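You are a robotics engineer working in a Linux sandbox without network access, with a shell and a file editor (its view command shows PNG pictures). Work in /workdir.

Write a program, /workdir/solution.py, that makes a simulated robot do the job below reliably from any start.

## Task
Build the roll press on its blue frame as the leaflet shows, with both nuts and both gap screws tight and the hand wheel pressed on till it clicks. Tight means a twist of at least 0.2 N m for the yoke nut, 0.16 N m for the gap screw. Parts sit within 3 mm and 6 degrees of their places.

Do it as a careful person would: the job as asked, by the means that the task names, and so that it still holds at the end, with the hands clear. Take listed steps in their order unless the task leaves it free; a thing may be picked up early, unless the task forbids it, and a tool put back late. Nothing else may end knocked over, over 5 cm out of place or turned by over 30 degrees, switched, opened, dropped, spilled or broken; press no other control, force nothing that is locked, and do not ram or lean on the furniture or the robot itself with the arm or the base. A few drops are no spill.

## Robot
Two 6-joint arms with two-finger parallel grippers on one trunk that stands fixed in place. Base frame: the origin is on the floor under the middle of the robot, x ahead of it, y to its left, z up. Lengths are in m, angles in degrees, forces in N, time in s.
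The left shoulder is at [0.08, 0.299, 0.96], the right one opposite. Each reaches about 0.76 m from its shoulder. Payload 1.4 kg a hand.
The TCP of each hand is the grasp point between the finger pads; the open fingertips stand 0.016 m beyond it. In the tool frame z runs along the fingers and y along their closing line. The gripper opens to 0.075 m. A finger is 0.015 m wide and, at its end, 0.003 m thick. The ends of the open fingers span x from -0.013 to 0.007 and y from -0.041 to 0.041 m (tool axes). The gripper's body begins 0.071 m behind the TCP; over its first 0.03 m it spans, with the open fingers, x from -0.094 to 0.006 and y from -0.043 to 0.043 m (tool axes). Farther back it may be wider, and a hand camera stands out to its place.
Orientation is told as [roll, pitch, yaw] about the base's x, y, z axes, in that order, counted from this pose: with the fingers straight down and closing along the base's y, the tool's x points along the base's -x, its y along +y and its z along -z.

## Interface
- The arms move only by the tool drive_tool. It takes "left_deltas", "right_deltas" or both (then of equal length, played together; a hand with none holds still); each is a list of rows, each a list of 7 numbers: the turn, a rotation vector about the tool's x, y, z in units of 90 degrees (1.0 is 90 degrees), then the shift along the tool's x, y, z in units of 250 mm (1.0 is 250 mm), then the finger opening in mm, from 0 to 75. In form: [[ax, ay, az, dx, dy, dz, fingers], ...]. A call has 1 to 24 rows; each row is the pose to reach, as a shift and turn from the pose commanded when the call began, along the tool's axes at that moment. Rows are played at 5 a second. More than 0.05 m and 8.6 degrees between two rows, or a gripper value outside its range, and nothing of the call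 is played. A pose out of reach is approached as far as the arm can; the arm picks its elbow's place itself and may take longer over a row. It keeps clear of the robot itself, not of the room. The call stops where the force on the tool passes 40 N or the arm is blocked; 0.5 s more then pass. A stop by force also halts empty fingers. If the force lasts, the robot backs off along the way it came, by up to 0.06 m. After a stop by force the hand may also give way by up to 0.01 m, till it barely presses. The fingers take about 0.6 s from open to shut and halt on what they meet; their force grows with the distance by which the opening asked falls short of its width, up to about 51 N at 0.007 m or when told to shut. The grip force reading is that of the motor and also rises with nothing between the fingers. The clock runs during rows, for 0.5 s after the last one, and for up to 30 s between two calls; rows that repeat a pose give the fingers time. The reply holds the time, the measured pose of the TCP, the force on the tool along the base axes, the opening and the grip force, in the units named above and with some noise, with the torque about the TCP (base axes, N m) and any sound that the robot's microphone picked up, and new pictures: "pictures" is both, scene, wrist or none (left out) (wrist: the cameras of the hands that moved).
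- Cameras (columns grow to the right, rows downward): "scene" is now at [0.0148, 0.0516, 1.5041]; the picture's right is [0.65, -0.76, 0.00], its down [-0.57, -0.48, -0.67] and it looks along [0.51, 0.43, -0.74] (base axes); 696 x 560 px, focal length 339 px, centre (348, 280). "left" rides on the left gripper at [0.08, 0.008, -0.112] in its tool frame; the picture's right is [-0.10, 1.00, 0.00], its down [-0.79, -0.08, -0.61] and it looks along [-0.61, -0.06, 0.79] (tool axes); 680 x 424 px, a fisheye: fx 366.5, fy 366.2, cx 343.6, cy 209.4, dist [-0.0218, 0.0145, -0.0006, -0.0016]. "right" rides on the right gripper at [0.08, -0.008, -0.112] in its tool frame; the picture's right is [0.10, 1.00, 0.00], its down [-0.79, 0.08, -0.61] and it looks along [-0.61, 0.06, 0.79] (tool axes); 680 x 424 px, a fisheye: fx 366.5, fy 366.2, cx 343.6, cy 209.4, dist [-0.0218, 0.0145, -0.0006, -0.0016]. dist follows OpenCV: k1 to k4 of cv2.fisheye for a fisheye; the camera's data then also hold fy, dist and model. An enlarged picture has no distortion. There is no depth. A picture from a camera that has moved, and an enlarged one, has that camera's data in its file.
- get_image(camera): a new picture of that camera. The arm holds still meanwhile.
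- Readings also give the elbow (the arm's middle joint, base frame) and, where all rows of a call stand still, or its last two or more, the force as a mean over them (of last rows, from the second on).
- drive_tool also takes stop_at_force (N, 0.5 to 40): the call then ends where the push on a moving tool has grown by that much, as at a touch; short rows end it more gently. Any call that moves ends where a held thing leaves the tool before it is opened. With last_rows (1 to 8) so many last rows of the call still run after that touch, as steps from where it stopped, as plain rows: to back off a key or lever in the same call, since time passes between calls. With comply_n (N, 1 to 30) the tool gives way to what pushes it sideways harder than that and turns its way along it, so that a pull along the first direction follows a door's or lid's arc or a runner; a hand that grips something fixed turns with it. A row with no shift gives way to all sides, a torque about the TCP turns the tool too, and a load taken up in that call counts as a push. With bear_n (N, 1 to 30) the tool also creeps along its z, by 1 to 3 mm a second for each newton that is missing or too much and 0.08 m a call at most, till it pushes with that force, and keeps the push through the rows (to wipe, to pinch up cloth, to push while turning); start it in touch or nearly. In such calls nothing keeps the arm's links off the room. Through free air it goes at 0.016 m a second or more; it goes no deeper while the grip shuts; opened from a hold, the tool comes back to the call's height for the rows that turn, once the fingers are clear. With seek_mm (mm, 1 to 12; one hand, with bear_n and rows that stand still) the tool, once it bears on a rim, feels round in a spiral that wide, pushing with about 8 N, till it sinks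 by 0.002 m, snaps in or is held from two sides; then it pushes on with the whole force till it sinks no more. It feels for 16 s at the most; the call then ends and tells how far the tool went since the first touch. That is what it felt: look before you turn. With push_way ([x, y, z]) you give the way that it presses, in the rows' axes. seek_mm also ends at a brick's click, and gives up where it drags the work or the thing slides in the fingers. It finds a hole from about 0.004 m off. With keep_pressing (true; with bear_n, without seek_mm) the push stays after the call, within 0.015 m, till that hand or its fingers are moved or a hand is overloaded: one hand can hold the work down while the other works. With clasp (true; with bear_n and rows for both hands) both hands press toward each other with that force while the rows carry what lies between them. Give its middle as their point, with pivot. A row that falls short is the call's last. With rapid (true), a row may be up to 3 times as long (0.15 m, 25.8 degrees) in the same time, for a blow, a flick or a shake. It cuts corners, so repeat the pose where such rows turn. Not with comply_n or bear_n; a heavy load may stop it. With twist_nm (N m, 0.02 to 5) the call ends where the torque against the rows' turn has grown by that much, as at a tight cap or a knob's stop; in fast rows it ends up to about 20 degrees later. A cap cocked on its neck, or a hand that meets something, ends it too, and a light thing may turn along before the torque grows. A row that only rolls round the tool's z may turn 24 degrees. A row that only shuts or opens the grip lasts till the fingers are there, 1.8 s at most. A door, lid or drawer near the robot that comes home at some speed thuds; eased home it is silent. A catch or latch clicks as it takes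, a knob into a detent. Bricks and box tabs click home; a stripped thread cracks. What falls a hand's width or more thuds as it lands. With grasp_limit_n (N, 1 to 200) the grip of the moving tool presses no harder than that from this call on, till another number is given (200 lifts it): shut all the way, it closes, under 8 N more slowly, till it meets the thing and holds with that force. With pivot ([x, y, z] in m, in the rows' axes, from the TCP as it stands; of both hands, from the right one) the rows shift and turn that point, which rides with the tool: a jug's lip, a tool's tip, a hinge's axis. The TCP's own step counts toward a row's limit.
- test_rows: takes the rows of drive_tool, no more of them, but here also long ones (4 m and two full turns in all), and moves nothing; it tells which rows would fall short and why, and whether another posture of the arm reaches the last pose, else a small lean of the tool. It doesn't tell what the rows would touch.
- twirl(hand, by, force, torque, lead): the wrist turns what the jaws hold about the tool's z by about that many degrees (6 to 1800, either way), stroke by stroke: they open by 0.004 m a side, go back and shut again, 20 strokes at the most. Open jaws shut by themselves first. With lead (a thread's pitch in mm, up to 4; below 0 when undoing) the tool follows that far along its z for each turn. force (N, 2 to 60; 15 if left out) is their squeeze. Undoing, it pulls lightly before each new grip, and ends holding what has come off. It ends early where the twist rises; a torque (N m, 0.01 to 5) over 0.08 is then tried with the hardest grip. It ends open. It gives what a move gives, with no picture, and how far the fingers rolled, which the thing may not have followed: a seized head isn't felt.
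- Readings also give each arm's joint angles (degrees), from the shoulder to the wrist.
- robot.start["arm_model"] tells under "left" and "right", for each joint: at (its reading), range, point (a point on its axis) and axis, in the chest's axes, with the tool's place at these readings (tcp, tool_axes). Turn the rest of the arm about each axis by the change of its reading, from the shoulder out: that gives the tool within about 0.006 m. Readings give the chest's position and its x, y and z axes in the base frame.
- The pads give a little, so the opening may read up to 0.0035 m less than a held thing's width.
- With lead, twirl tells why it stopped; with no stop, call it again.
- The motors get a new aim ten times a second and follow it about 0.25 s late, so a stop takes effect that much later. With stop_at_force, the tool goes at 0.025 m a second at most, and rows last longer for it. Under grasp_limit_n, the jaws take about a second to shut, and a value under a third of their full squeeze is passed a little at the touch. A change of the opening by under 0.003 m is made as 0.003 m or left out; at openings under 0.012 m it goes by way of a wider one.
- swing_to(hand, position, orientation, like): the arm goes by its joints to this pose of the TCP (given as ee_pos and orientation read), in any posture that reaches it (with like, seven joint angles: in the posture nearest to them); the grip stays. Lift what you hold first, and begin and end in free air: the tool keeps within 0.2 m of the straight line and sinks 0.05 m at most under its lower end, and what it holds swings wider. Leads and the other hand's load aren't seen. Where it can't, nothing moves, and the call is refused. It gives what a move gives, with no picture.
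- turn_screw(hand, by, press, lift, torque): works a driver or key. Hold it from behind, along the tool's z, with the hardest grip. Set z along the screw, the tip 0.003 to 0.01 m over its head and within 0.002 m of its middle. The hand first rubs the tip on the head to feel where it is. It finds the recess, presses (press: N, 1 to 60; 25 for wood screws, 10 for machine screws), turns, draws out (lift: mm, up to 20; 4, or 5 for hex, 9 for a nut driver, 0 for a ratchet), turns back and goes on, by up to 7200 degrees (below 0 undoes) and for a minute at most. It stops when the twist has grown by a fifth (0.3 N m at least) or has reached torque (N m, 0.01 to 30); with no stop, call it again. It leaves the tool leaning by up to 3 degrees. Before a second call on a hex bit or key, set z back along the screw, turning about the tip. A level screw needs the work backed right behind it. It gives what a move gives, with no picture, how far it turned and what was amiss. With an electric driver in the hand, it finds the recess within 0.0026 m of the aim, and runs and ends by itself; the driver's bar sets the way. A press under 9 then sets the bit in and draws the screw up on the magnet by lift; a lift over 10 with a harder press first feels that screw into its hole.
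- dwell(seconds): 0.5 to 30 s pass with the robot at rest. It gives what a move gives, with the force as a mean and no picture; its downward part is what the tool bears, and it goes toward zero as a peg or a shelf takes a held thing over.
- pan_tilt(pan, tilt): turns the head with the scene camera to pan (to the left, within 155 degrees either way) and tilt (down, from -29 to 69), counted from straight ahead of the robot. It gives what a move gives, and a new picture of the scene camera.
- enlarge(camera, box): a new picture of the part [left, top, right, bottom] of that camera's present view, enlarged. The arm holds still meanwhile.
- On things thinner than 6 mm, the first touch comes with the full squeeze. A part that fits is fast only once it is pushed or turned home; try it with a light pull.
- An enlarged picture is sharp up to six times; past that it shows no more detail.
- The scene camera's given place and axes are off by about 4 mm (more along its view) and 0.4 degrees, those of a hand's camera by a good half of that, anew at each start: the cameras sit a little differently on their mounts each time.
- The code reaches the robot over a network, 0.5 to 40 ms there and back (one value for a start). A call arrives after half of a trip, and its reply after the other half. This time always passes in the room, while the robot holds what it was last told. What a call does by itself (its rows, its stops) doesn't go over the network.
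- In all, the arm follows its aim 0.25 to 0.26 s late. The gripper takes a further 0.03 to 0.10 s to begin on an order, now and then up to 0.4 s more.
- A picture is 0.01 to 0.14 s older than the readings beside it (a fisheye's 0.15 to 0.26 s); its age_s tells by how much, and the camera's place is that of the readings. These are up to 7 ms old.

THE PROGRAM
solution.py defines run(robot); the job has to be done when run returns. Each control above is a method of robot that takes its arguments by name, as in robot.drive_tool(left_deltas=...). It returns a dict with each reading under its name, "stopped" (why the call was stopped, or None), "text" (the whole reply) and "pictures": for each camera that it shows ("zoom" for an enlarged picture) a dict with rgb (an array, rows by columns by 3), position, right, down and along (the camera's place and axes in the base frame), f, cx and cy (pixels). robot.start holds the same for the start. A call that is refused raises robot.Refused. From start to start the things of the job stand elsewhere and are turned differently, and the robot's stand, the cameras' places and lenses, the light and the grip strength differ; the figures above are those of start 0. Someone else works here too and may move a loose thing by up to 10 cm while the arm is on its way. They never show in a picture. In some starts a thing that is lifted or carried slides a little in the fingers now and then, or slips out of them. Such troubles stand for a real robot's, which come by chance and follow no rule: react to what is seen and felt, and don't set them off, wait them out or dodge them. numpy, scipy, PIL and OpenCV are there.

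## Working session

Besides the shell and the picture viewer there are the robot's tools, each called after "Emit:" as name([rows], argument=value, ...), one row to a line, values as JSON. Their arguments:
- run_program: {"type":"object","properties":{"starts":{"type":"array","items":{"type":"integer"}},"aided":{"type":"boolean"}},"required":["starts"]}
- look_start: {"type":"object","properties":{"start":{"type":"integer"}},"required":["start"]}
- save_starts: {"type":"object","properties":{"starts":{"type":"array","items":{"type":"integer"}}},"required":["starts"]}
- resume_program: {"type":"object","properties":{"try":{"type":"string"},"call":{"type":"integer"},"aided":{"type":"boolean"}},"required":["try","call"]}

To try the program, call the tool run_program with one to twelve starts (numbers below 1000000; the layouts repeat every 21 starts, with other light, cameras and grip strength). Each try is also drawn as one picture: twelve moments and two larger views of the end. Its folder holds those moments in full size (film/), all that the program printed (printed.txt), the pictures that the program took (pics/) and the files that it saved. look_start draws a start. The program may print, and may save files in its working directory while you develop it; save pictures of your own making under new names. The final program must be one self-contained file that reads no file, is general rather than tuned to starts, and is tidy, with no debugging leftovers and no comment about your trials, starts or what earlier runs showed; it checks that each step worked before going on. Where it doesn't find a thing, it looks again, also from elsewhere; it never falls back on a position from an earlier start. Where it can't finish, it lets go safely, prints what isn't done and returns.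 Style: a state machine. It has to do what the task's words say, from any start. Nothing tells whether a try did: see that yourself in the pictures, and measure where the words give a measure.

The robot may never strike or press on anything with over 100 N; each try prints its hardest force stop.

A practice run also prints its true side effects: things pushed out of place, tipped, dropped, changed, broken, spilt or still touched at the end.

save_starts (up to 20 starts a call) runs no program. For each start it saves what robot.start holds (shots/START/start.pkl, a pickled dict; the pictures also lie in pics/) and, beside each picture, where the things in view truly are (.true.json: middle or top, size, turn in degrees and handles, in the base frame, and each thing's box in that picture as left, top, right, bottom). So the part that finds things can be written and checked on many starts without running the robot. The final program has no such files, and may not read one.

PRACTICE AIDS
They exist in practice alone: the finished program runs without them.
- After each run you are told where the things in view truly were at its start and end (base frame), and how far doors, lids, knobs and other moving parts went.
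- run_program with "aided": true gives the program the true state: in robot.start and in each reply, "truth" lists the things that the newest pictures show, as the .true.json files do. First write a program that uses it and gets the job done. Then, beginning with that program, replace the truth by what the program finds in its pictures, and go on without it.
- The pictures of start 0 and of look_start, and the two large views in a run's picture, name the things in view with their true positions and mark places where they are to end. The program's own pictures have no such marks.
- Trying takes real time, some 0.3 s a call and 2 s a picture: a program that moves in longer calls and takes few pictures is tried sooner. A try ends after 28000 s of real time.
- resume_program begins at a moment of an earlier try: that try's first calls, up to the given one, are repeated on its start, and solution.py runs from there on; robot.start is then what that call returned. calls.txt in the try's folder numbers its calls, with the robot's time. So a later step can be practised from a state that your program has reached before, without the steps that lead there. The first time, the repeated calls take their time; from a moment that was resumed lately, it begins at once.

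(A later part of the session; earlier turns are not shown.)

```bash
cd /workdir && wc -l src/*
```

```text
    81 src/a_geom.py
   193 src/b_shape.py
   160 src/c_models.py
   256 src/d_vision.py
    83 src/e_arm.py
   122 src/e_parts.py
   311 src/f_arm.py
   238 src/g_find.py
   371 src/h_plan.py
   682 src/j_job.py
  2497 total
```

```bash
cd /workdir && cat src/f_arm.py
```

```text
# ---------------------------------------------------------------- moving an arm

class Trouble(Exception):
    """A step did not work."""


FRICTION = np.array([0.42, 0.34, 0.1, 0.85, 0.88, 0.9]) * DEG  # how far each joint trails its aim, unloaded
FRICTION_RISE = np.array([0.12, 0.117, 0.155, 0.33, 0.33, 0.33]) * DEG  # and how much farther for each N m
MASSES = [(1, (0, 0, 0.13), 1.47), (2, (0.12, 0, 0.054), 0.98), (3, (0.055, 0, 0), 0.47), (4, (0.03, 0, 0), 0.4),
          (5, (0.09, 0, -0.005), 0.75)]  # link, place on it, kg
STIFFNESS = np.array([80.0, 80, 80, 10, 10, 10])  # of the motors, N m per radian
RIGIDITY = np.array([1500.0, 1500, 1500, 400, 200, 200])  # of the links, whose bending no reading shows
PLAY = 0.21 * DEG  # half of the first joint's backlash, which no reading shows either
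SCATTER = np.array([0.2, 0.25, 0.2, 0.2, 0.15, 0.15]) * DEG  # of a joint's smallest moves
STRAIGHTEST = FOREARM_BEND + 10 * DEG
USUAL = np.array([0, 27, 94, 61, 90, 0]) * DEG
JOINT = np.eye(6)

# What the pictures teach about an arm: where its base stands, the errors of its joint readings, the error
# of its camera's mount, a rest that changes with the posture, and where the first joint lies in its backlash.
BASE, OFFSETS, LENS, LOCAL, SLACK = slice(0, 3), slice(3, 9), slice(9, 15), slice(15, 21), 21
DOUBTS = np.r_[[8 * MM] * 3, np.array([1.5, 1.5, 1.5, 4, 3, 3]) * DEG, [2.5 * MM] * 3, [0.3 * DEG] * 3,
               [1.2 * MM] * 3, [0.2 * DEG] * 3, 0.15 * DEG]


class Load:
    """A part in a hand: its width between the fingers, and its pose as the hand camera sees it."""

    def __init__(self, kind, width, seen):
        self.kind, self.width, self.seen = kind, width, seen


class Arm:
    """One arm in the press frame's coordinates. It aims past each joint's friction, and learns its own errors."""

    def __init__(self, robot, hand):
        self.robot, self.hand, self.base = robot, hand, np.eye(4)
        self.lens = View(robot.start["pictures"][hand])
        self.mount = inv(read_pose(robot.start, hand)) @ self.lens.told
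        self.state, self.doubt = np.zeros(len(DOUBTS)), np.diag(DOUBTS ** 2)
        self.q, self.sag = read_joints(robot.start, hand), np.zeros(6)
        self.aim, self.aim_known = forward(hand, self.q), False
        self.opening, self.load, self.weight, self.centre = 75 * MM, None, 0.0, np.zeros(3)
        self.trims = np.zeros((2, 6))  # what the friction differs by, for rising and for falling angles
        self.heard, self.trail = "", []  # the sounds so far, and the joint angles that it has lately passed through
        self.note(robot.start)

    # ---- where it is

    def stand(self, base):
        """Set where the robot stands. The readings are made to fit best in the usual posture, whatever the joints' errors."""
        self.base = base
        mix = np.eye(len(DOUBTS))
        mix[BASE, OFFSETS] = -self.slopes(USUAL)[:3]
        self.doubt = mix @ np.diag(DOUBTS ** 2) @ mix.T

    def angles(self, state=None):
        return self.q + self.sag + (self.state if state is None else state)[SLACK] * JOINT[0]

    def tool(self, q=None, state=None):
        q, x = self.angles(state) if q is None else q, self.state if state is None else state
        return shifted(step_pose(self.base @ forward(self.hand, q + x[OFFSETS]), x[LOCAL]), x[BASE])

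    def eye(self, state=None):
        """The camera's pose in tool axes."""
        return step_pose(self.mount, (self.state if state is None else state)[LENS])

    def camera(self, state=None):
        return self.tool(state=state) @ self.eye(state)

    def solve(self, T):
        """The joint angles for a tool pose or for many, and how far they keep from their limits (below 0: out of reach)."""
        x = self.state
        q, span = inverse(self.hand, inv(self.base) @ step_pose(shifted(T, -x[BASE]), -x[LOCAL]))
        q = q - x[OFFSETS]
        room = np.minimum(q - JOINT_RANGE[:, 0], JOINT_RANGE[:, 1] - q).min(-1)
        return q, np.min([room, 0.75 * (q[..., 2] - STRAIGHTEST), 100 * (UPPER_ARM + FOREARM - 1 * MM - span)], 0)

    def slopes(self, q, point=None):
        """How a point of the tool and the tool's axes move with the joints, in the frame's axes."""
        J = np.kron(np.eye(2), self.base[:3, :3]) @ jacobian(self.hand, q + self.state[OFFSETS])
        if point is not None:
            J[:3] -= skew(point - self.tool(q)[:3, 3]) @ J[3:]
        return J

    def effort(self, q, push=0.0):
        """The joints' torques for the load in the hand and for a push (force and torque) of the tool."""
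        lift = self.weight * EZ
        return self.slopes(q).T @ (np.r_[lift, np.cross(self.tool(q)[:3, :3] @ self.centre, lift)] + push)

    def friction(self, q, push=0.0):
        frames, axes = links(self.hand, q + self.state[OFFSETS])
        torques = self.effort(q, push)
        for link, place, mass in MASSES:
            for j in range(link + 1):
                torques[j] += np.cross(apply(frames[link], place) - frames[j][:3, 3], 9.81 * mass * EZ) @ axes[j]
        return FRICTION + FRICTION_RISE * np.abs(torques) + (self.trims[0] - self.trims[1]) / 2

    def note(self, reply, way=()):
        """Take in a reply; `way` lists the first joint's angles on the way there."""
        q = read_joints(reply, self.hand)
        turns = np.diff([self.q[0], *way, q[0]])
        keep = np.ones(len(DOUBTS))
        keep[LOCAL] = np.exp(-norm(q - self.q))
        self.state = self.state * keep
        for turn in turns:
            slack = self.state[SLACK]
            self.state[SLACK] = np.clip(slack - turn, min(slack, -PLAY), max(slack, PLAY))
        if np.abs(turns[-3:]).max() > 1.5 * DEG:
            self.state[SLACK] *= 0.3
        keep[SLACK] = np.exp(-(np.abs(turns).sum() / (0.8 * DEG)) ** 2)
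        self.doubt = self.doubt * np.outer(keep, keep) + np.diag((1 - keep ** 2) * DOUBTS ** 2)
        self.q, self.sag, self.width = q, -self.effort(q) / RIGIDITY, reply[self.hand + "_grip_width"]
        self.force = self.base[:3, :3] @ reply.get(self.hand + "_mean force", reply[self.hand + "_ft_force"])
        self.torque = self.base[:3, :3] @ reply[self.hand + "_ft_torque"]
        self.stopped, self.moving = reply.get("stopped"), True
        self.trail = self.trail[-200:] + [q]
        self.heard += str(reply.get("heard", ""))
        if self.stopped:
            self.aim, self.aim_known = forward(self.hand, q), False
        if self.load and (self.width < 3 * MM or "left the tool" in str(self.stopped)):
            self.unload()
            raise Trouble("a part slipped out of the fingers")
        if self.load and self.width < self.load.width - 6 * MM:
            self.load.width = self.width
            raise Trouble("a part turned in the fingers")

    # ---- what it holds

    def take(self, kind, hold):
        """The fingers have shut on a part, with the tool at `hold` in the part's axes."""
        self.load = Load(kind, self.width, inv(hold @ self.eye()))
        self.weight, self.centre = kind.weight, apply(inv(hold), kind.centre)

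    def unload(self):
        self.load, self.weight = None, 0.0

    def hold(self):
        return inv(self.eye() @ self.load.seen)

    def held(self):
        return self.camera() @ self.load.seen

    # ---- moving

    def swing(self, q):
        """Go by the robot's own path."""
        T = forward(self.hand, q)
        reply = self.robot.swing_to(hand=self.hand, position=T[:3, 3].tolist(), orientation=told_orientation(T))
        self.aim, self.aim_known = T, True
        self.note(reply)

    def anchor(self):
        """Where the motors' aim is in doubt, as after a stop, set it anew."""
        if not self.aim_known:
            self.swing(self.resting(self.angles()))

    def wait(self):
        before = self.tool()
        self.note(self.robot.dwell(seconds=0.5))
        self.moving = norm((self.tool() - before)[:3, 3]) > 1.5 * MM
        trace("wait", self, drift=pose_step(before, self.tool()))  # DEV

    def send(self, aims, way=(), opening=None, **options):
        """Play aims for the motors, one a row; rows are added where they lie too far apart. The fingers move first."""
        last, rows = self.aim, [] if opening is None else [self.aim]
        self.opening = self.opening if opening is None else opening
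        for q in aims:
            step = pose_step(last, forward(self.hand, q))
            n = int(max(np.linalg.norm(step.reshape(2, 3), axis=1) / (48 * MM, 8.4 * DEG))) + 1
            rows += [step_pose(last, step * (i + 1) / n) for i in range(n)]
            last = rows[-1]
        for chunk in np.array_split(range(len(rows)), (len(rows) + 23) // 24):
            steps = [pose_step(self.aim, rows[i]) for i in chunk]
            deltas = [np.r_[step[3:] / (90 * DEG), step[:3] / 0.25, self.opening / MM].tolist() for step in steps]
            self.aim = rows[chunk[-1]]
            self.note(self.robot.drive_tool(**{self.hand + "_deltas": deltas}, **options), way)
            way = ()
            if self.stopped:
                break

    def resting(self, q):
        """The aim under which the joints stay at these angles. Friction bears part of a heavy load."""
        effort = self.effort(q)
        borne = 0.5 * ramp(self.weight, 4, 6) * np.sign(effort) * self.friction(q) * (0, 1, 1, 1, 0, 0)
        return self.aiming(q, 0) - borne

    def aiming(self, q, way, push=0.0):
        """The aim under which the joints, each moving its way, come to these angles."""
        return q + self.effort(q) / RIGIDITY + self.effort(q, push) / STIFFNESS + self.trims.mean(0) + way * self.friction(q, push)

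    def leading(self, route, push=0.0):
        """For the steps of a route: which way each joint goes, the motors' angles, and the aims that bring them there."""
        steps = np.diff(route, axis=0)
        ways = np.sign(steps) * (np.abs(steps) > 0.01 * DEG) * (np.ptp(route, axis=0) > 0.04 * DEG)
        for before, way in zip(ways, ways[1:]):
            way[way == 0] = before[way == 0]
        motors = route[1:] + np.where(ways[:, :1] == 0, -self.state[SLACK], ways[:, :1] * PLAY) * JOINT[0]
        return ways, motors, [self.aiming(q, way, push) for q, way in zip(motors, ways)]

    def follow(self, route, push=0.0, free=True, **options):
        """Lead the joints through these angles, as near as the elbow allows, and leave them free of strain.
        A free move refines the trims."""
        route = np.vstack([self.angles(), route])
        route[1:] += np.maximum(STRAIGHTEST - route[1:, 2:3], 0) * (0, -0.5, 1, -0.5, 0, 0)
        ways, motors, aims = self.leading(route, push)
        if len(aims) > 1:
            aims = [aims[0] - route[1] + route[0], *aims, aims[-1]]
        trail = self.trail
        self.send([*aims, aims[-1], self.resting(motors[-1])], motors[:-1, 0], **options)
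        if not self.stopped:
            self.trail = trail + list(route[1:-1]) + [self.q]
        if free and not self.stopped and np.abs(self.angles() - route[-1]).max() > 2 * DEG:
            self.wait()
        trace("follow", self, route=route, ways=ways, push=push, trims=self.trims.copy())  # DEV
        if free and not self.stopped and np.abs(self.angles() - route[-1]).max() > 3.5 * DEG:
            self.aim_known = False
            self.anchor()
        elif free and not self.stopped:
            stuck = np.abs(self.angles() - route[0]) < 0.04 * DEG
            short = np.clip(motors[-1] - self.q - self.sag, -0.5 * DEG, 0.5 * DEG)
            change = (0.5 * short + 0.05 * DEG * stuck * ways[-1]) * (1 if len(ways) == 1 else 0.5)
            self.trims = np.clip(self.trims + change * np.array([ways[-1] > 0, ways[-1] < 0]), -1.2 * DEG, 1.2 * DEG)

    def line(self, T, stride=12 * MM):
        """The joint angles along the straight way to a pose."""
        start = self.tool()
        step = pose_step(start, T)
        n = int(max(norm(step[:3]) / stride, norm(step[3:]) / (4 * DEG))) + 1
        return [self.solve(step_pose(start, step * (i + 1) / n))[0] for i in range(n)]

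    def go(self, T, stride=12 * MM, **options):
        self.follow(self.line(T, stride), **options)

    def miss(self, T, point):
        """The shift of a point that rides with the tool (given at the goal), and the turn, that are left to do."""
        D = T @ inv(self.tool())
        return np.r_[point - apply(inv(D), point), rotvec(D[:3, :3])]

    def settle(self, T, point, weights, tries=8):
        """Creep up on a pose until the weighted miss is under 1 (after so many tries, a little more will do),
        and tell the miss that is left. Each move scatters, so few joints take part."""
        for moves in range(tries + 5):
            error = weights @ self.miss(T, point)
            if norm(error) < (1 if moves < tries else 1.6) or moves == tries + 4:
                trace("settled", self, miss=self.miss(T, point), size=norm(error), tries=moves)  # DEV
                return norm(error)
            q = self.angles()
            J, stretched = weights @ self.slopes(q, point), 0.7 * DEG * ramp(-q[2], -55 * DEG, -30 * DEG) * JOINT[2]
            choices = []
            for code in range(1, 64):
                part = (code >> np.arange(6)) % 2 > 0
                step = np.zeros(6)
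                step[part] = np.linalg.lstsq(J[:, part], error, rcond=None)[0]
                scatter = (J[:, part] * (SCATTER + stretched + 0.1 * np.abs(step))[part]) ** 2
                choices.append((norm(error - J @ step) ** 2 + 0.15 * scatter.sum(), code, step))
            self.follow([q + min(choices)[2]])

    def grip(self, opening, **options):
        self.opening = float(np.clip(opening, 0, 75 * MM))
        row = [0.0] * 6 + [self.opening / MM]
        self.note(self.robot.drive_tool(**{self.hand + "_deltas": [row] * 2}, **options))
        trace("grip", self)  # DEV

    # ---- looking

    def picture(self, points, least):
        extent = self.lens.extent
        uv = np.zeros((1, 2)) if points is None else np.clip(self.lens.at(self.camera()).project(points), 0, extent)
        if points is None or np.ptp(uv[:, 0]) > 0.9 * extent[0]:
            return View(self.robot.get_image(camera=self.hand)["pictures"][self.hand], self.camera())
        half = np.clip(np.ptp(uv, axis=0).max(), least, extent[1] - 4) / 2
        middle = np.clip((uv.min(0) + uv.max(0)) / 2, half, extent - half)
        box = np.r_[middle - half, middle + half].astype(int).tolist()
        return View(self.robot.enlarge(camera=self.hand, box=box)["pictures"]["zoom"], self.camera())

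    def look(self, points=None, least=110):
        """A picture of the hand camera at rest: all of it, or enlarged to the part that holds the points."""
        for _ in range(3):
            if self.moving:
                self.wait()
        return self.picture(points, least)

    def locate(self, view, shape, T, doubt, blockers, search, least, guesses=()):
        """Fit a thing that stands near the pose T; a good fit also improves the arm's calibration.
        The thing's own doubt grows where it is found unlikely far from T."""
        def apparent(state):
            return view.T @ inv(self.camera(state)) @ T

        def slopes(state):
            at = apparent(state)
            return np.array([pose_step(at, apparent(state + 1e-6 * e)) for e in np.eye(len(state))]).T * 1e6

        H = slopes(self.state)
        prior = np.linalg.inv(H @ self.doubt @ H.T + doubt)
        fit = search_pose(shape, T, prior, view, blockers, search, guesses)
        if fit.share < least:
            return fit
        step = pose_step(T, fit.T)
        noise = doubt * max(1, step @ prior @ step / 15) ** 2 + np.linalg.inv(fit.info - prior + spread(100, 100)) + np.linalg.inv(spread(0.15, 0.03))
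        state = self.state
        for _ in range(3):
            H = slopes(state)
            surprise = np.linalg.solve(H @ self.doubt @ H.T + noise, pose_step(apparent(state), fit.T) + H @ (state - self.state))
            state = self.state + self.doubt @ H.T @ surprise
        trace("locate", self, share=fit.share, step=pose_step(T, fit.T), chi=surprise @ (H @ self.doubt @ H.T + noise) @ surprise)  # DEV
        self.doubt = self.doubt - self.doubt @ H.T @ np.linalg.solve(H @ self.doubt @ H.T + noise, H @ self.doubt)
        self.state = state
        fit.T = self.camera() @ inv(view.T) @ fit.T
        view.T = self.camera()
        return fit
```

```bash
cd /workdir && sed -n 1,345p src/j_job.py
```

```text
# ---------------------------------------------------------------- the job

PARKED, LEANING = np.array([[0, 10, 95, 60, 90, 0], [25, 42, 62, 50, 90, 0]]) * DEG
PATIENCE = 8  # the setbacks at one step after which the job is given up
STANDOFF = 5 * MM  # how far before its guides a part is lined up
# Where its guides are tried if it does not go in at once: along the hand's reach and along its closing line.
FEELERS = np.array([(0, 0), (0, 0), (1.5, 0), (-1.5, 0), (0, 1), (0, -1), (3, 0), (-3, 0), (4.5, 0), (-4.5, 0)]) * MM
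PITCH = 1.25 * MM
TIGHT = {NUT: 0.2, SCREW: 0.16}
DRAG, FREE_TWIST = 0.1, 0.1  # what the joints' friction adds to the reading of a twist, and the most that a free thread takes
NEARLY_DOWN = 3 * MM


def tolerance(across, along, turn, line, axle=np.zeros(3)):
    """Weights for a miss: so much across a line, so much along it, and so much of a turn count as 1.
    A turn about the axle matters little."""
    weights = np.zeros((6, 6))
    weights[:3, :3] = (np.eye(3) - np.outer(line, line)) / across + np.outer(line, line) / along
    weights[3:, 3:] = (np.eye(3) - 0.7 * np.outer(axle, axle)) / turn
    return weights


def carried_over(T, doubt):
    """A pose's covariance, given in some axes, in the axes of T as seen from those."""
    R = T[:3, :3].T
    A = np.block([[R, -R @ skew(T[:3, 3])], [np.zeros((3, 3)), R]])
    return A @ doubt @ A.T


def fit_in_guides(view, seat, blockers):
    """The best fit of a part that is in its seat or on its way there; in doubt, the seated one."""
    kind = seat.kind
    info = np.linalg.inv(np.linalg.inv(spread((0.5, 0.5, 1.5), 1)) + np.outer(kind.spin, kind.spin) * (8 * DEG) ** 2)
    rises = np.arange(0, seat.entry + 4 * MM, 3 * MM)
    fits = [search_pose(kind.shape, seat.at(rise), info, view, blockers, 0, kind.spins) for rise in rises]
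    fit = max(fits, key=lambda f: f.merit + 0.08 * (seat.rise(f.T) < 2.5 * MM))
    note("check", seat.name, round(fit.share, 2), fit.count, pose_step(seat.T, fit.T) / UNITS, round(fits[0].merit, 2), round(max(f.merit for f in fits[2:]), 2))  # DEV
    return fit


def pushing(force):
    return np.r_[force, 0, 0, 0]


class Job:
    """A state machine: each state is a method that returns the next one. A step that fails raises Trouble."""

    def __init__(self, robot):
        self.robot = robot
        self.hands, self.arms = [Arm(robot, hand) for hand in SIDE], []  # all arms, and those that reach the frame
        self.seats = press_seats()  # the ones that are still empty
        self.pan = robot.start["head pan, tilt"][0]
        self.bench = self.wide = self.busy = self.move = self.winding = None
        self.height = None  # how far the nut or screw that is on its thread has still to go
        self.troubles, self.failed, self.searched = [], [], False

    def run(self, state):
        while state and len(self.troubles) < PATIENCE + 5:
            checkpoint(self, state)  # DEV
            try:
                state = state()
            except (Trouble, ValueError, self.robot.Refused) as trouble:
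                note("TROUBLE", traceback.format_exc() if isinstance(trouble, ValueError) else trouble)  # DEV
                self.troubles.append(str(trouble))
                state = self.recover
        if self.seats:
            print(f"Stopped: {self.troubles[-1]}. Not done: {', '.join(seat.name for seat in self.seats)}.")
        else:
            print("The roll press is built.")

    def recover(self):
        """Get the hand free, then go on from what is seen."""
        arm, move = self.busy, self.move
        if move:
            self.failed.append((move.arm, move.grip))
            move.arm.aim_known = False
        if arm and arm.load:
            return self.put_back if len(self.troubles) < PATIENCE + 2 else self.let_go
        if arm and arm.opening < arm.width - 2 * MM:
            arm.grip(arm.width + 6 * MM)
        if len(self.troubles) >= PATIENCE:
            return self.finish
        if self.bench is None:
            return self.begin
        return self.inspect if self.height is not None or move and self.over_seat(move.arm) else self.survey

    def let_go(self):
        """Lower a part that can be brought nowhere until it rests on what is under it, and leave it there."""
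        arm = self.busy
        height = lowest(arm.load.kind.shape, arm.held())
        arm.anchor()
        arm.go(shifted(arm.tool(), -height * EZ), free=False, stop_at_force=8)
        arm.unload()
        arm.grip(arm.width + 8 * MM)
        arm.anchor()
        arm.go(shifted(arm.tool(), 50 * MM * EZ))
        return self.finish

    def finish(self):
        self.park()

    # ---- moving about

    def parked(self, arm):
        return PARKED + JOINT[0] * (-SIDE[arm.hand] * self.pan - 80) * DEG

    def travel(self, arm, goal):
        """Take an arm, with what it holds, to a tool pose or to joint angles; the other arm makes room first."""
        if self.busy not in (None, arm):
            self.park()
        arm.aim_known &= arm is self.busy and arm.load is not None
        self.busy = arm
        for berth in (15 * MM, 20 * MM, 45 * MM):
            arm.anchor()
            arm.follow(passage(arm, arm.solve(goal)[0] if goal.ndim == 2 else goal, self.bench.solids(), berth))
            if not arm.stopped:
                return
            if berth > 15 * MM:
                arm.anchor()
                arm.follow(way_back(arm, 60 * MM), free=False)
        raise Trouble("the arm is held up on its way")

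    def park(self):
        if self.busy is not None:
            self.travel(self.busy, self.parked(self.busy))
            self.busy = None

    def blockers(self, arm=None, without=None):
        """What may hide things from a camera."""
        things = [(shape, T, -CHEST_MARGIN * MM if shape is CHEST else 0.5 * MM) for shape, T in self.bench.solids(without)]
        return things + ([(hand_shape(arm.hand, arm.width, False), arm.tool(), 1.5 * MM)] if arm else [])

    def least_share(self, kind):
        """How much of a part's outline a picture must confirm; less after each setback."""
        return max(0.3, kind.sure - 0.05 * len(self.troubles))

    # ---- getting to know the bench

    def begin(self):
        """Swing the arms out of the view and find the frame."""
        for arm in self.hands:
            arm.swing(self.parked(arm))
        for turn in (0, 45, -45, 90, -90):
            self.wide = View(self.robot.pan_tilt(pan=float(np.clip(self.pan + turn, -150, 150)), tilt=54)["pictures"]["scene"])
            frame = find_frame(self.robot, self.wide)
            if frame is not None:
                break
        else:
            raise Trouble("the blue frame is not to be seen")
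        self.wide.T = inv(frame) @ self.wide.told
        self.bench = Bench(inv(turned(frame, self.wide.told[:3, 3], np.cross(frame[:3, 2], EZ))), find_leaflet(self.wide))
        for arm in self.hands:
            arm.stand(self.bench.base)
        note("frame", frame[:3, 3], heading(frame) / DEG)  # DEV
        return self.survey

    def close_up(self, points):
        return enlarged(self.robot, self.wide, points)

    def take_stock(self, views, close_up, arm=None):
        """List the loose parts from these pictures; one that they do not show stays where it was last seen."""
        kinds, known, self.bench.parts = [seat.kind for seat in self.seats], self.bench.parts, []
        blockers = self.blockers(arm)
        found = detect(views, kinds, blockers)
        for part in [p for p in found if p.certain()] + known + found:
            places = sum(LOOKS[kind] is LOOKS[part.kind] for kind in kinds)
            if sum(LOOKS[p.kind] is LOOKS[part.kind] for p in self.bench.parts) < places and not any(map(part.overlaps, self.bench.parts)):
                self.bench.add(part)
        rolls = [part for part in self.bench.parts if part.kind in ROLLS]
        ends = [measure_roll(roll, close_up, blockers) if roll in found else float(roll.kind is UPPER_ROLL) for roll in rolls]
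        for roll, end in zip(rolls, ends):
            roll.kind = UPPER_ROLL if LOWER_ROLL not in kinds or end > (np.mean(ends) if len(ends) > 1 else 0.3) else LOWER_ROLL
        note("stock", len(self.bench.parts), "of", len(kinds), np.array(ends), [(p.kind.name[:6], np.round(p.middle()[:2] / MM).astype(int).tolist(), round(float(p.merit), 2)) + (() if p.stand or p.T[2, 2] > 0.9 else (p.T[2, :3].round(1).tolist(),)) for p in self.bench.parts if p in found and not any(norm(p.middle() - k.middle()) < 0.012 for k in known)])  # DEV

    def survey(self):
        """Look over the whole bench with the head camera."""
        self.park()
        size = np.diff(BENCH_AREA, axis=0)[0] / (2, 4)
        middles = [np.r_[BENCH_AREA[0] + size * (i + 0.5, j + 0.5), 0] for i in range(2) for j in range(4)]
        views = [self.close_up(around(middle, size / 2 + 0.02, (0, 0.04))) for middle in middles]
        keep_views(views)  # DEV
        self.take_stock(list(filter(None, views)), self.close_up)
        self.searched = False
        return self.choose if self.arms else self.calibrate

    def calibrate(self):
        """Each arm that reaches the frame looks at it from several sides."""
        useful = []
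        for arm in self.hands:
            views = [(0.06 * EZ, 0, 5, 0.38), (0.06 * EZ, 35, 5, 0.32), (0.06 * EZ, -35, 5, 0.32), (0.08 * EZ, 0, 40, 0.3)]
            if norm(apply(arm.base, shoulder(arm.hand))[:2]) > 0.7:
                continue
            fits = 0
            for target, *how in views:
                T = vantage(arm, target, self.bench.solids(), *how)
                if T is not None:
                    self.travel(arm, T)
                    search = (0.08, 0.03, 0.02, 0.02)[fits]
                    view = arm.look(around(np.zeros(3), 0.1 + search, (0, 0.12)))
                    fits += arm.locate(view, FRAME, np.eye(4), np.zeros((6, 6)), self.blockers(arm)[1:], search, 0.4).share >= 0.4
            if fits < 2:
                raise Trouble("a hand camera does not find the frame")
            useful.append(arm)
        if not useful:
            raise Trouble("the frame is out of reach")
        note("calibrated", [(a.hand, a.state[BASE] / MM, a.state[OFFSETS] / DEG) for a in useful])  # DEV
        self.arms = useful
        return self.choose

    def search(self):
        """Look for missing parts: behind each shoulder while that arm leans away, then with the hand cameras,
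        first where the last part was handled."""
        self.searched = True
        for arm in self.arms:
            shade = self.wide.on_level(self.wide.project(apply(arm.base, shoulder(arm.hand)) + 0.1 * EZ), 0)
            if (BENCH_AREA[0] < shade[:2]).all() and (shade[:2] < BENCH_AREA[1]).all():
                self.travel(arm, LEANING)
                views = [self.close_up(around(shade + y * EY, 0.15, (0, 0.04))) for y in (-0.08, 0.08)]
                keep_views(views)  # DEV
                self.take_stock(list(filter(None, views)), self.close_up, arm)
        near = self.move.part.middle() if self.move else np.zeros(3)
        spots = [np.array([x, y, 0]) for x in (-0.17, 0.1) for y in (-0.42, -0.17, 0.1, 0.35)]
        for spot in sorted(spots, key=lambda spot: norm((spot - near)[:2])):
            if len(self.bench.parts) >= len(self.seats):
                break
            arm = min(self.arms, key=lambda a: norm(apply(a.base, shoulder(a.hand)) - spot))
            poses = (vantage(arm, spot, self.bench.solids(), turn, -35, 0.33) for turn in (0, 45, -45, 90, -90))
            T = next((T for T in poses if T is not None), None)
            if T is not None:
                self.travel(arm, T)
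                view = arm.look()
                keep_views([view])  # DEV
                self.take_stock([view], arm.look, arm)
        return self.choose

    # ---- taking a part

    def choose(self):
        """Plan the next move."""
        if not self.seats or len(self.troubles) >= PATIENCE:
            return self.finish
        if len(self.bench.parts) < len(self.seats) and not self.searched:
            return self.search
        seat, self.move = self.seats[0], None
        parts = [part for part in self.bench.parts if part.kind is seat.kind]
        if not parts:
            raise Trouble(f"no {seat.kind.name} is to be seen")
        self.move = move = best_move(self.arms, parts, seat, self.bench, self.failed)
        if move is None:
            raise Trouble(f"no arm can bring the {seat.name} to its place")
        note("plan", seat.name, move.seat.name[:5], move.note, (move.part.T @ move.take)[:3, 2], (move.seat.T @ move.give)[:3, 2], move.release / MM)  # DEV
        return self.pick

    def sight_part(self, search, strictness):
        """Fit the part that is to be taken in a new picture; tells how far it lies from where it was thought to."""
        move = self.move
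        arm, part, kind, before = move.arm, move.part, move.part.kind, move.part.T
        view = arm.look(around(part.middle(), 0.8 * kind.shape.size + search, (-0.02, 0.02)))
        blockers, least = self.blockers(arm, part), strictness * self.least_share(kind)
        fit = arm.locate(view, kind.shape, before, kind.doubt(before, 3, 3, 0.7 if part.stand else 0.2), blockers, search, least, kind.guesses)
        note("part", kind.name, round(fit.share, 2), pose_step(before, fit.T) / UNITS)  # DEV
        if fit.share < least:
            self.bench.parts.remove(part)
            raise Trouble(f"the {kind.name} is not where it was seen")
        if kind is LOWER_ROLL and (long_end(view, fit.T, blockers) or 0) > 0.5:
            for roll in [p for p in self.bench.parts if p.kind in ROLLS]:
                roll.kind = UPPER_ROLL if roll is part else LOWER_ROLL
            raise Trouble("the roll under the hand is the upper one")
        part.T, grasp = kind.levelled(before, fit.T), before @ move.take
        move.take = kind.own_turn(part.T[:3, :3].T @ before[:3, :3]) @ move.take
        step = pose_step(grasp, part.T @ move.take)
        return norm(step[:3]) + 0.04 * norm(step[3:])

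    def pick(self):
        move = self.move
        arm, part = move.arm, move.part
        hover = hover_over(part.kind) * EZ
        arm.opening = move.grip.wide
        self.travel(arm, shifted(part.T @ move.take, hover))
        if self.sight_part(15 * MM, 1) > 15 * MM:
            self.troubles.append(f"the {part.kind.name} does not stay in its place")
            return self.choose
        above = shifted(part.T @ move.take, hover)
        if norm((above - arm.tool())[:2, 3]) > 4 * MM:
            arm.go(above)
        arm.go(part.T @ move.take)
        if self.sight_part(4 * MM, 0.75) > 8 * MM:
            self.troubles.append(f"the {part.kind.name} does not stay in its place")
            arm.go(shifted(arm.tool(), hover))
            return self.choose
        T = part.T @ move.take
        if arm.settle(T, T[:3, 3], tolerance(1.5 * MM, 1.5 * MM, 2 * DEG, EZ), 10) > 1.6:
            raise Trouble(f"the fingers do not get round the {part.kind.name}")
        arm.grip(0)
        note("width", arm.width / MM, move.grip.width / MM)  # DEV
        if abs(arm.width + 0.5 * MM - move.grip.width) > 3 * MM:
            raise Trouble(f"the grip on the {part.kind.name} failed")
        self.bench.parts.remove(part)
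        arm.take(part.kind, step_pose(move.take, pose_step(T, arm.tool()) * (1, 0, 1, 0, 1, 0)))
        arm.go(shifted(arm.tool(), hover))
        return self.carry

    # ---- bringing it

    def tool_for(self, rise):
        """The tool's pose that brings the held part to its seat, so far short of it."""
        move, hold = self.move, self.move.arm.hold()
        return move.seat.at(rise) @ move.seat.kind.own_turn(move.give[:3, :3] @ hold[:3, :3].T) @ hold

    def rise(self):
        return self.move.seat.rise(self.move.arm.held())

    def over_seat(self, arm):
        move = self.move
        return move.seat in self.seats and norm((move.seat.T @ move.give - arm.tool())[:2, 3]) < 40 * MM

    def sight_press(self, arm, seat, part, search):
        """Fit the frame in a new picture, around the seat that is being filled by a part with this pose.
        Gives that picture, or None if it does not show the frame."""
        yoked = all(other.kind is not YOKE for other in self.seats)
        for reach, least in ((search, 0.3), (search + 12 * MM, 0.2)):
            others = [b for b in self.blockers(arm)[1:] if not (yoked and b[0] is YOKE.shape)] + [(seat.kind.shape, part, 2 * MM)]
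            view = arm.look(around(apply(seat.at(seat.entry), seat.kind.shape.middle), 0.07, (-0.07, 0.03)))
            fit = arm.locate(view, YOKED if yoked else FRAME, np.eye(4), np.zeros((6, 6)), others, reach, least)
            if fit.share >= least:
                return view
            note("  poor frame", fit.share)  # DEV
            arm.doubt[LOCAL, LOCAL] += np.linalg.inv(spread(3, 0.2))
        return None

    def sight_frame(self, search=3 * MM):
        if not self.sight_press(self.move.arm, self.move.seat, self.move.arm.held(), search):
            raise Trouble("the hand camera does not find the frame")

    def sight_held(self):
        """Fit the held part in a close picture, if need be as one that has slid or turned; tells whether it is seen."""
        arm, kind = self.move.arm, self.move.seat.kind
        T, grip, blockers = arm.held(), inv(arm.hold()), self.blockers(arm)
        nods = [inv(grip) @ turned(grip, 8 * MM * EZ, a * DEG * EY) for a in (-30, -20, -10, 10, 20, 30)]
        if seen_edges(kind.shape, T, arm.lens.at(arm.camera()), blockers)[4].sum() < 15:
            return False
        for margin, doubt, guesses in ((4 * MM, spread(2, (0.7, 2, 0.7)), []), (15 * MM, spread((6, 2, 6), (2, 15, 2)), nods)):
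            view = arm.look(np.vstack([apply(shifted(T, margin * e), kind.shape.cloud) for e in (EZ, -EZ, EY, -EY, EX, -EX)]), 70)
            info = np.linalg.inv(carried_over(grip, np.linalg.inv(doubt)) + np.outer(kind.spin, kind.spin) * (8 * DEG) ** 2)
            fit = search_pose(kind.shape, arm.held(), info, view, self.blockers(arm), margin + MM, kind.guesses + guesses)
```

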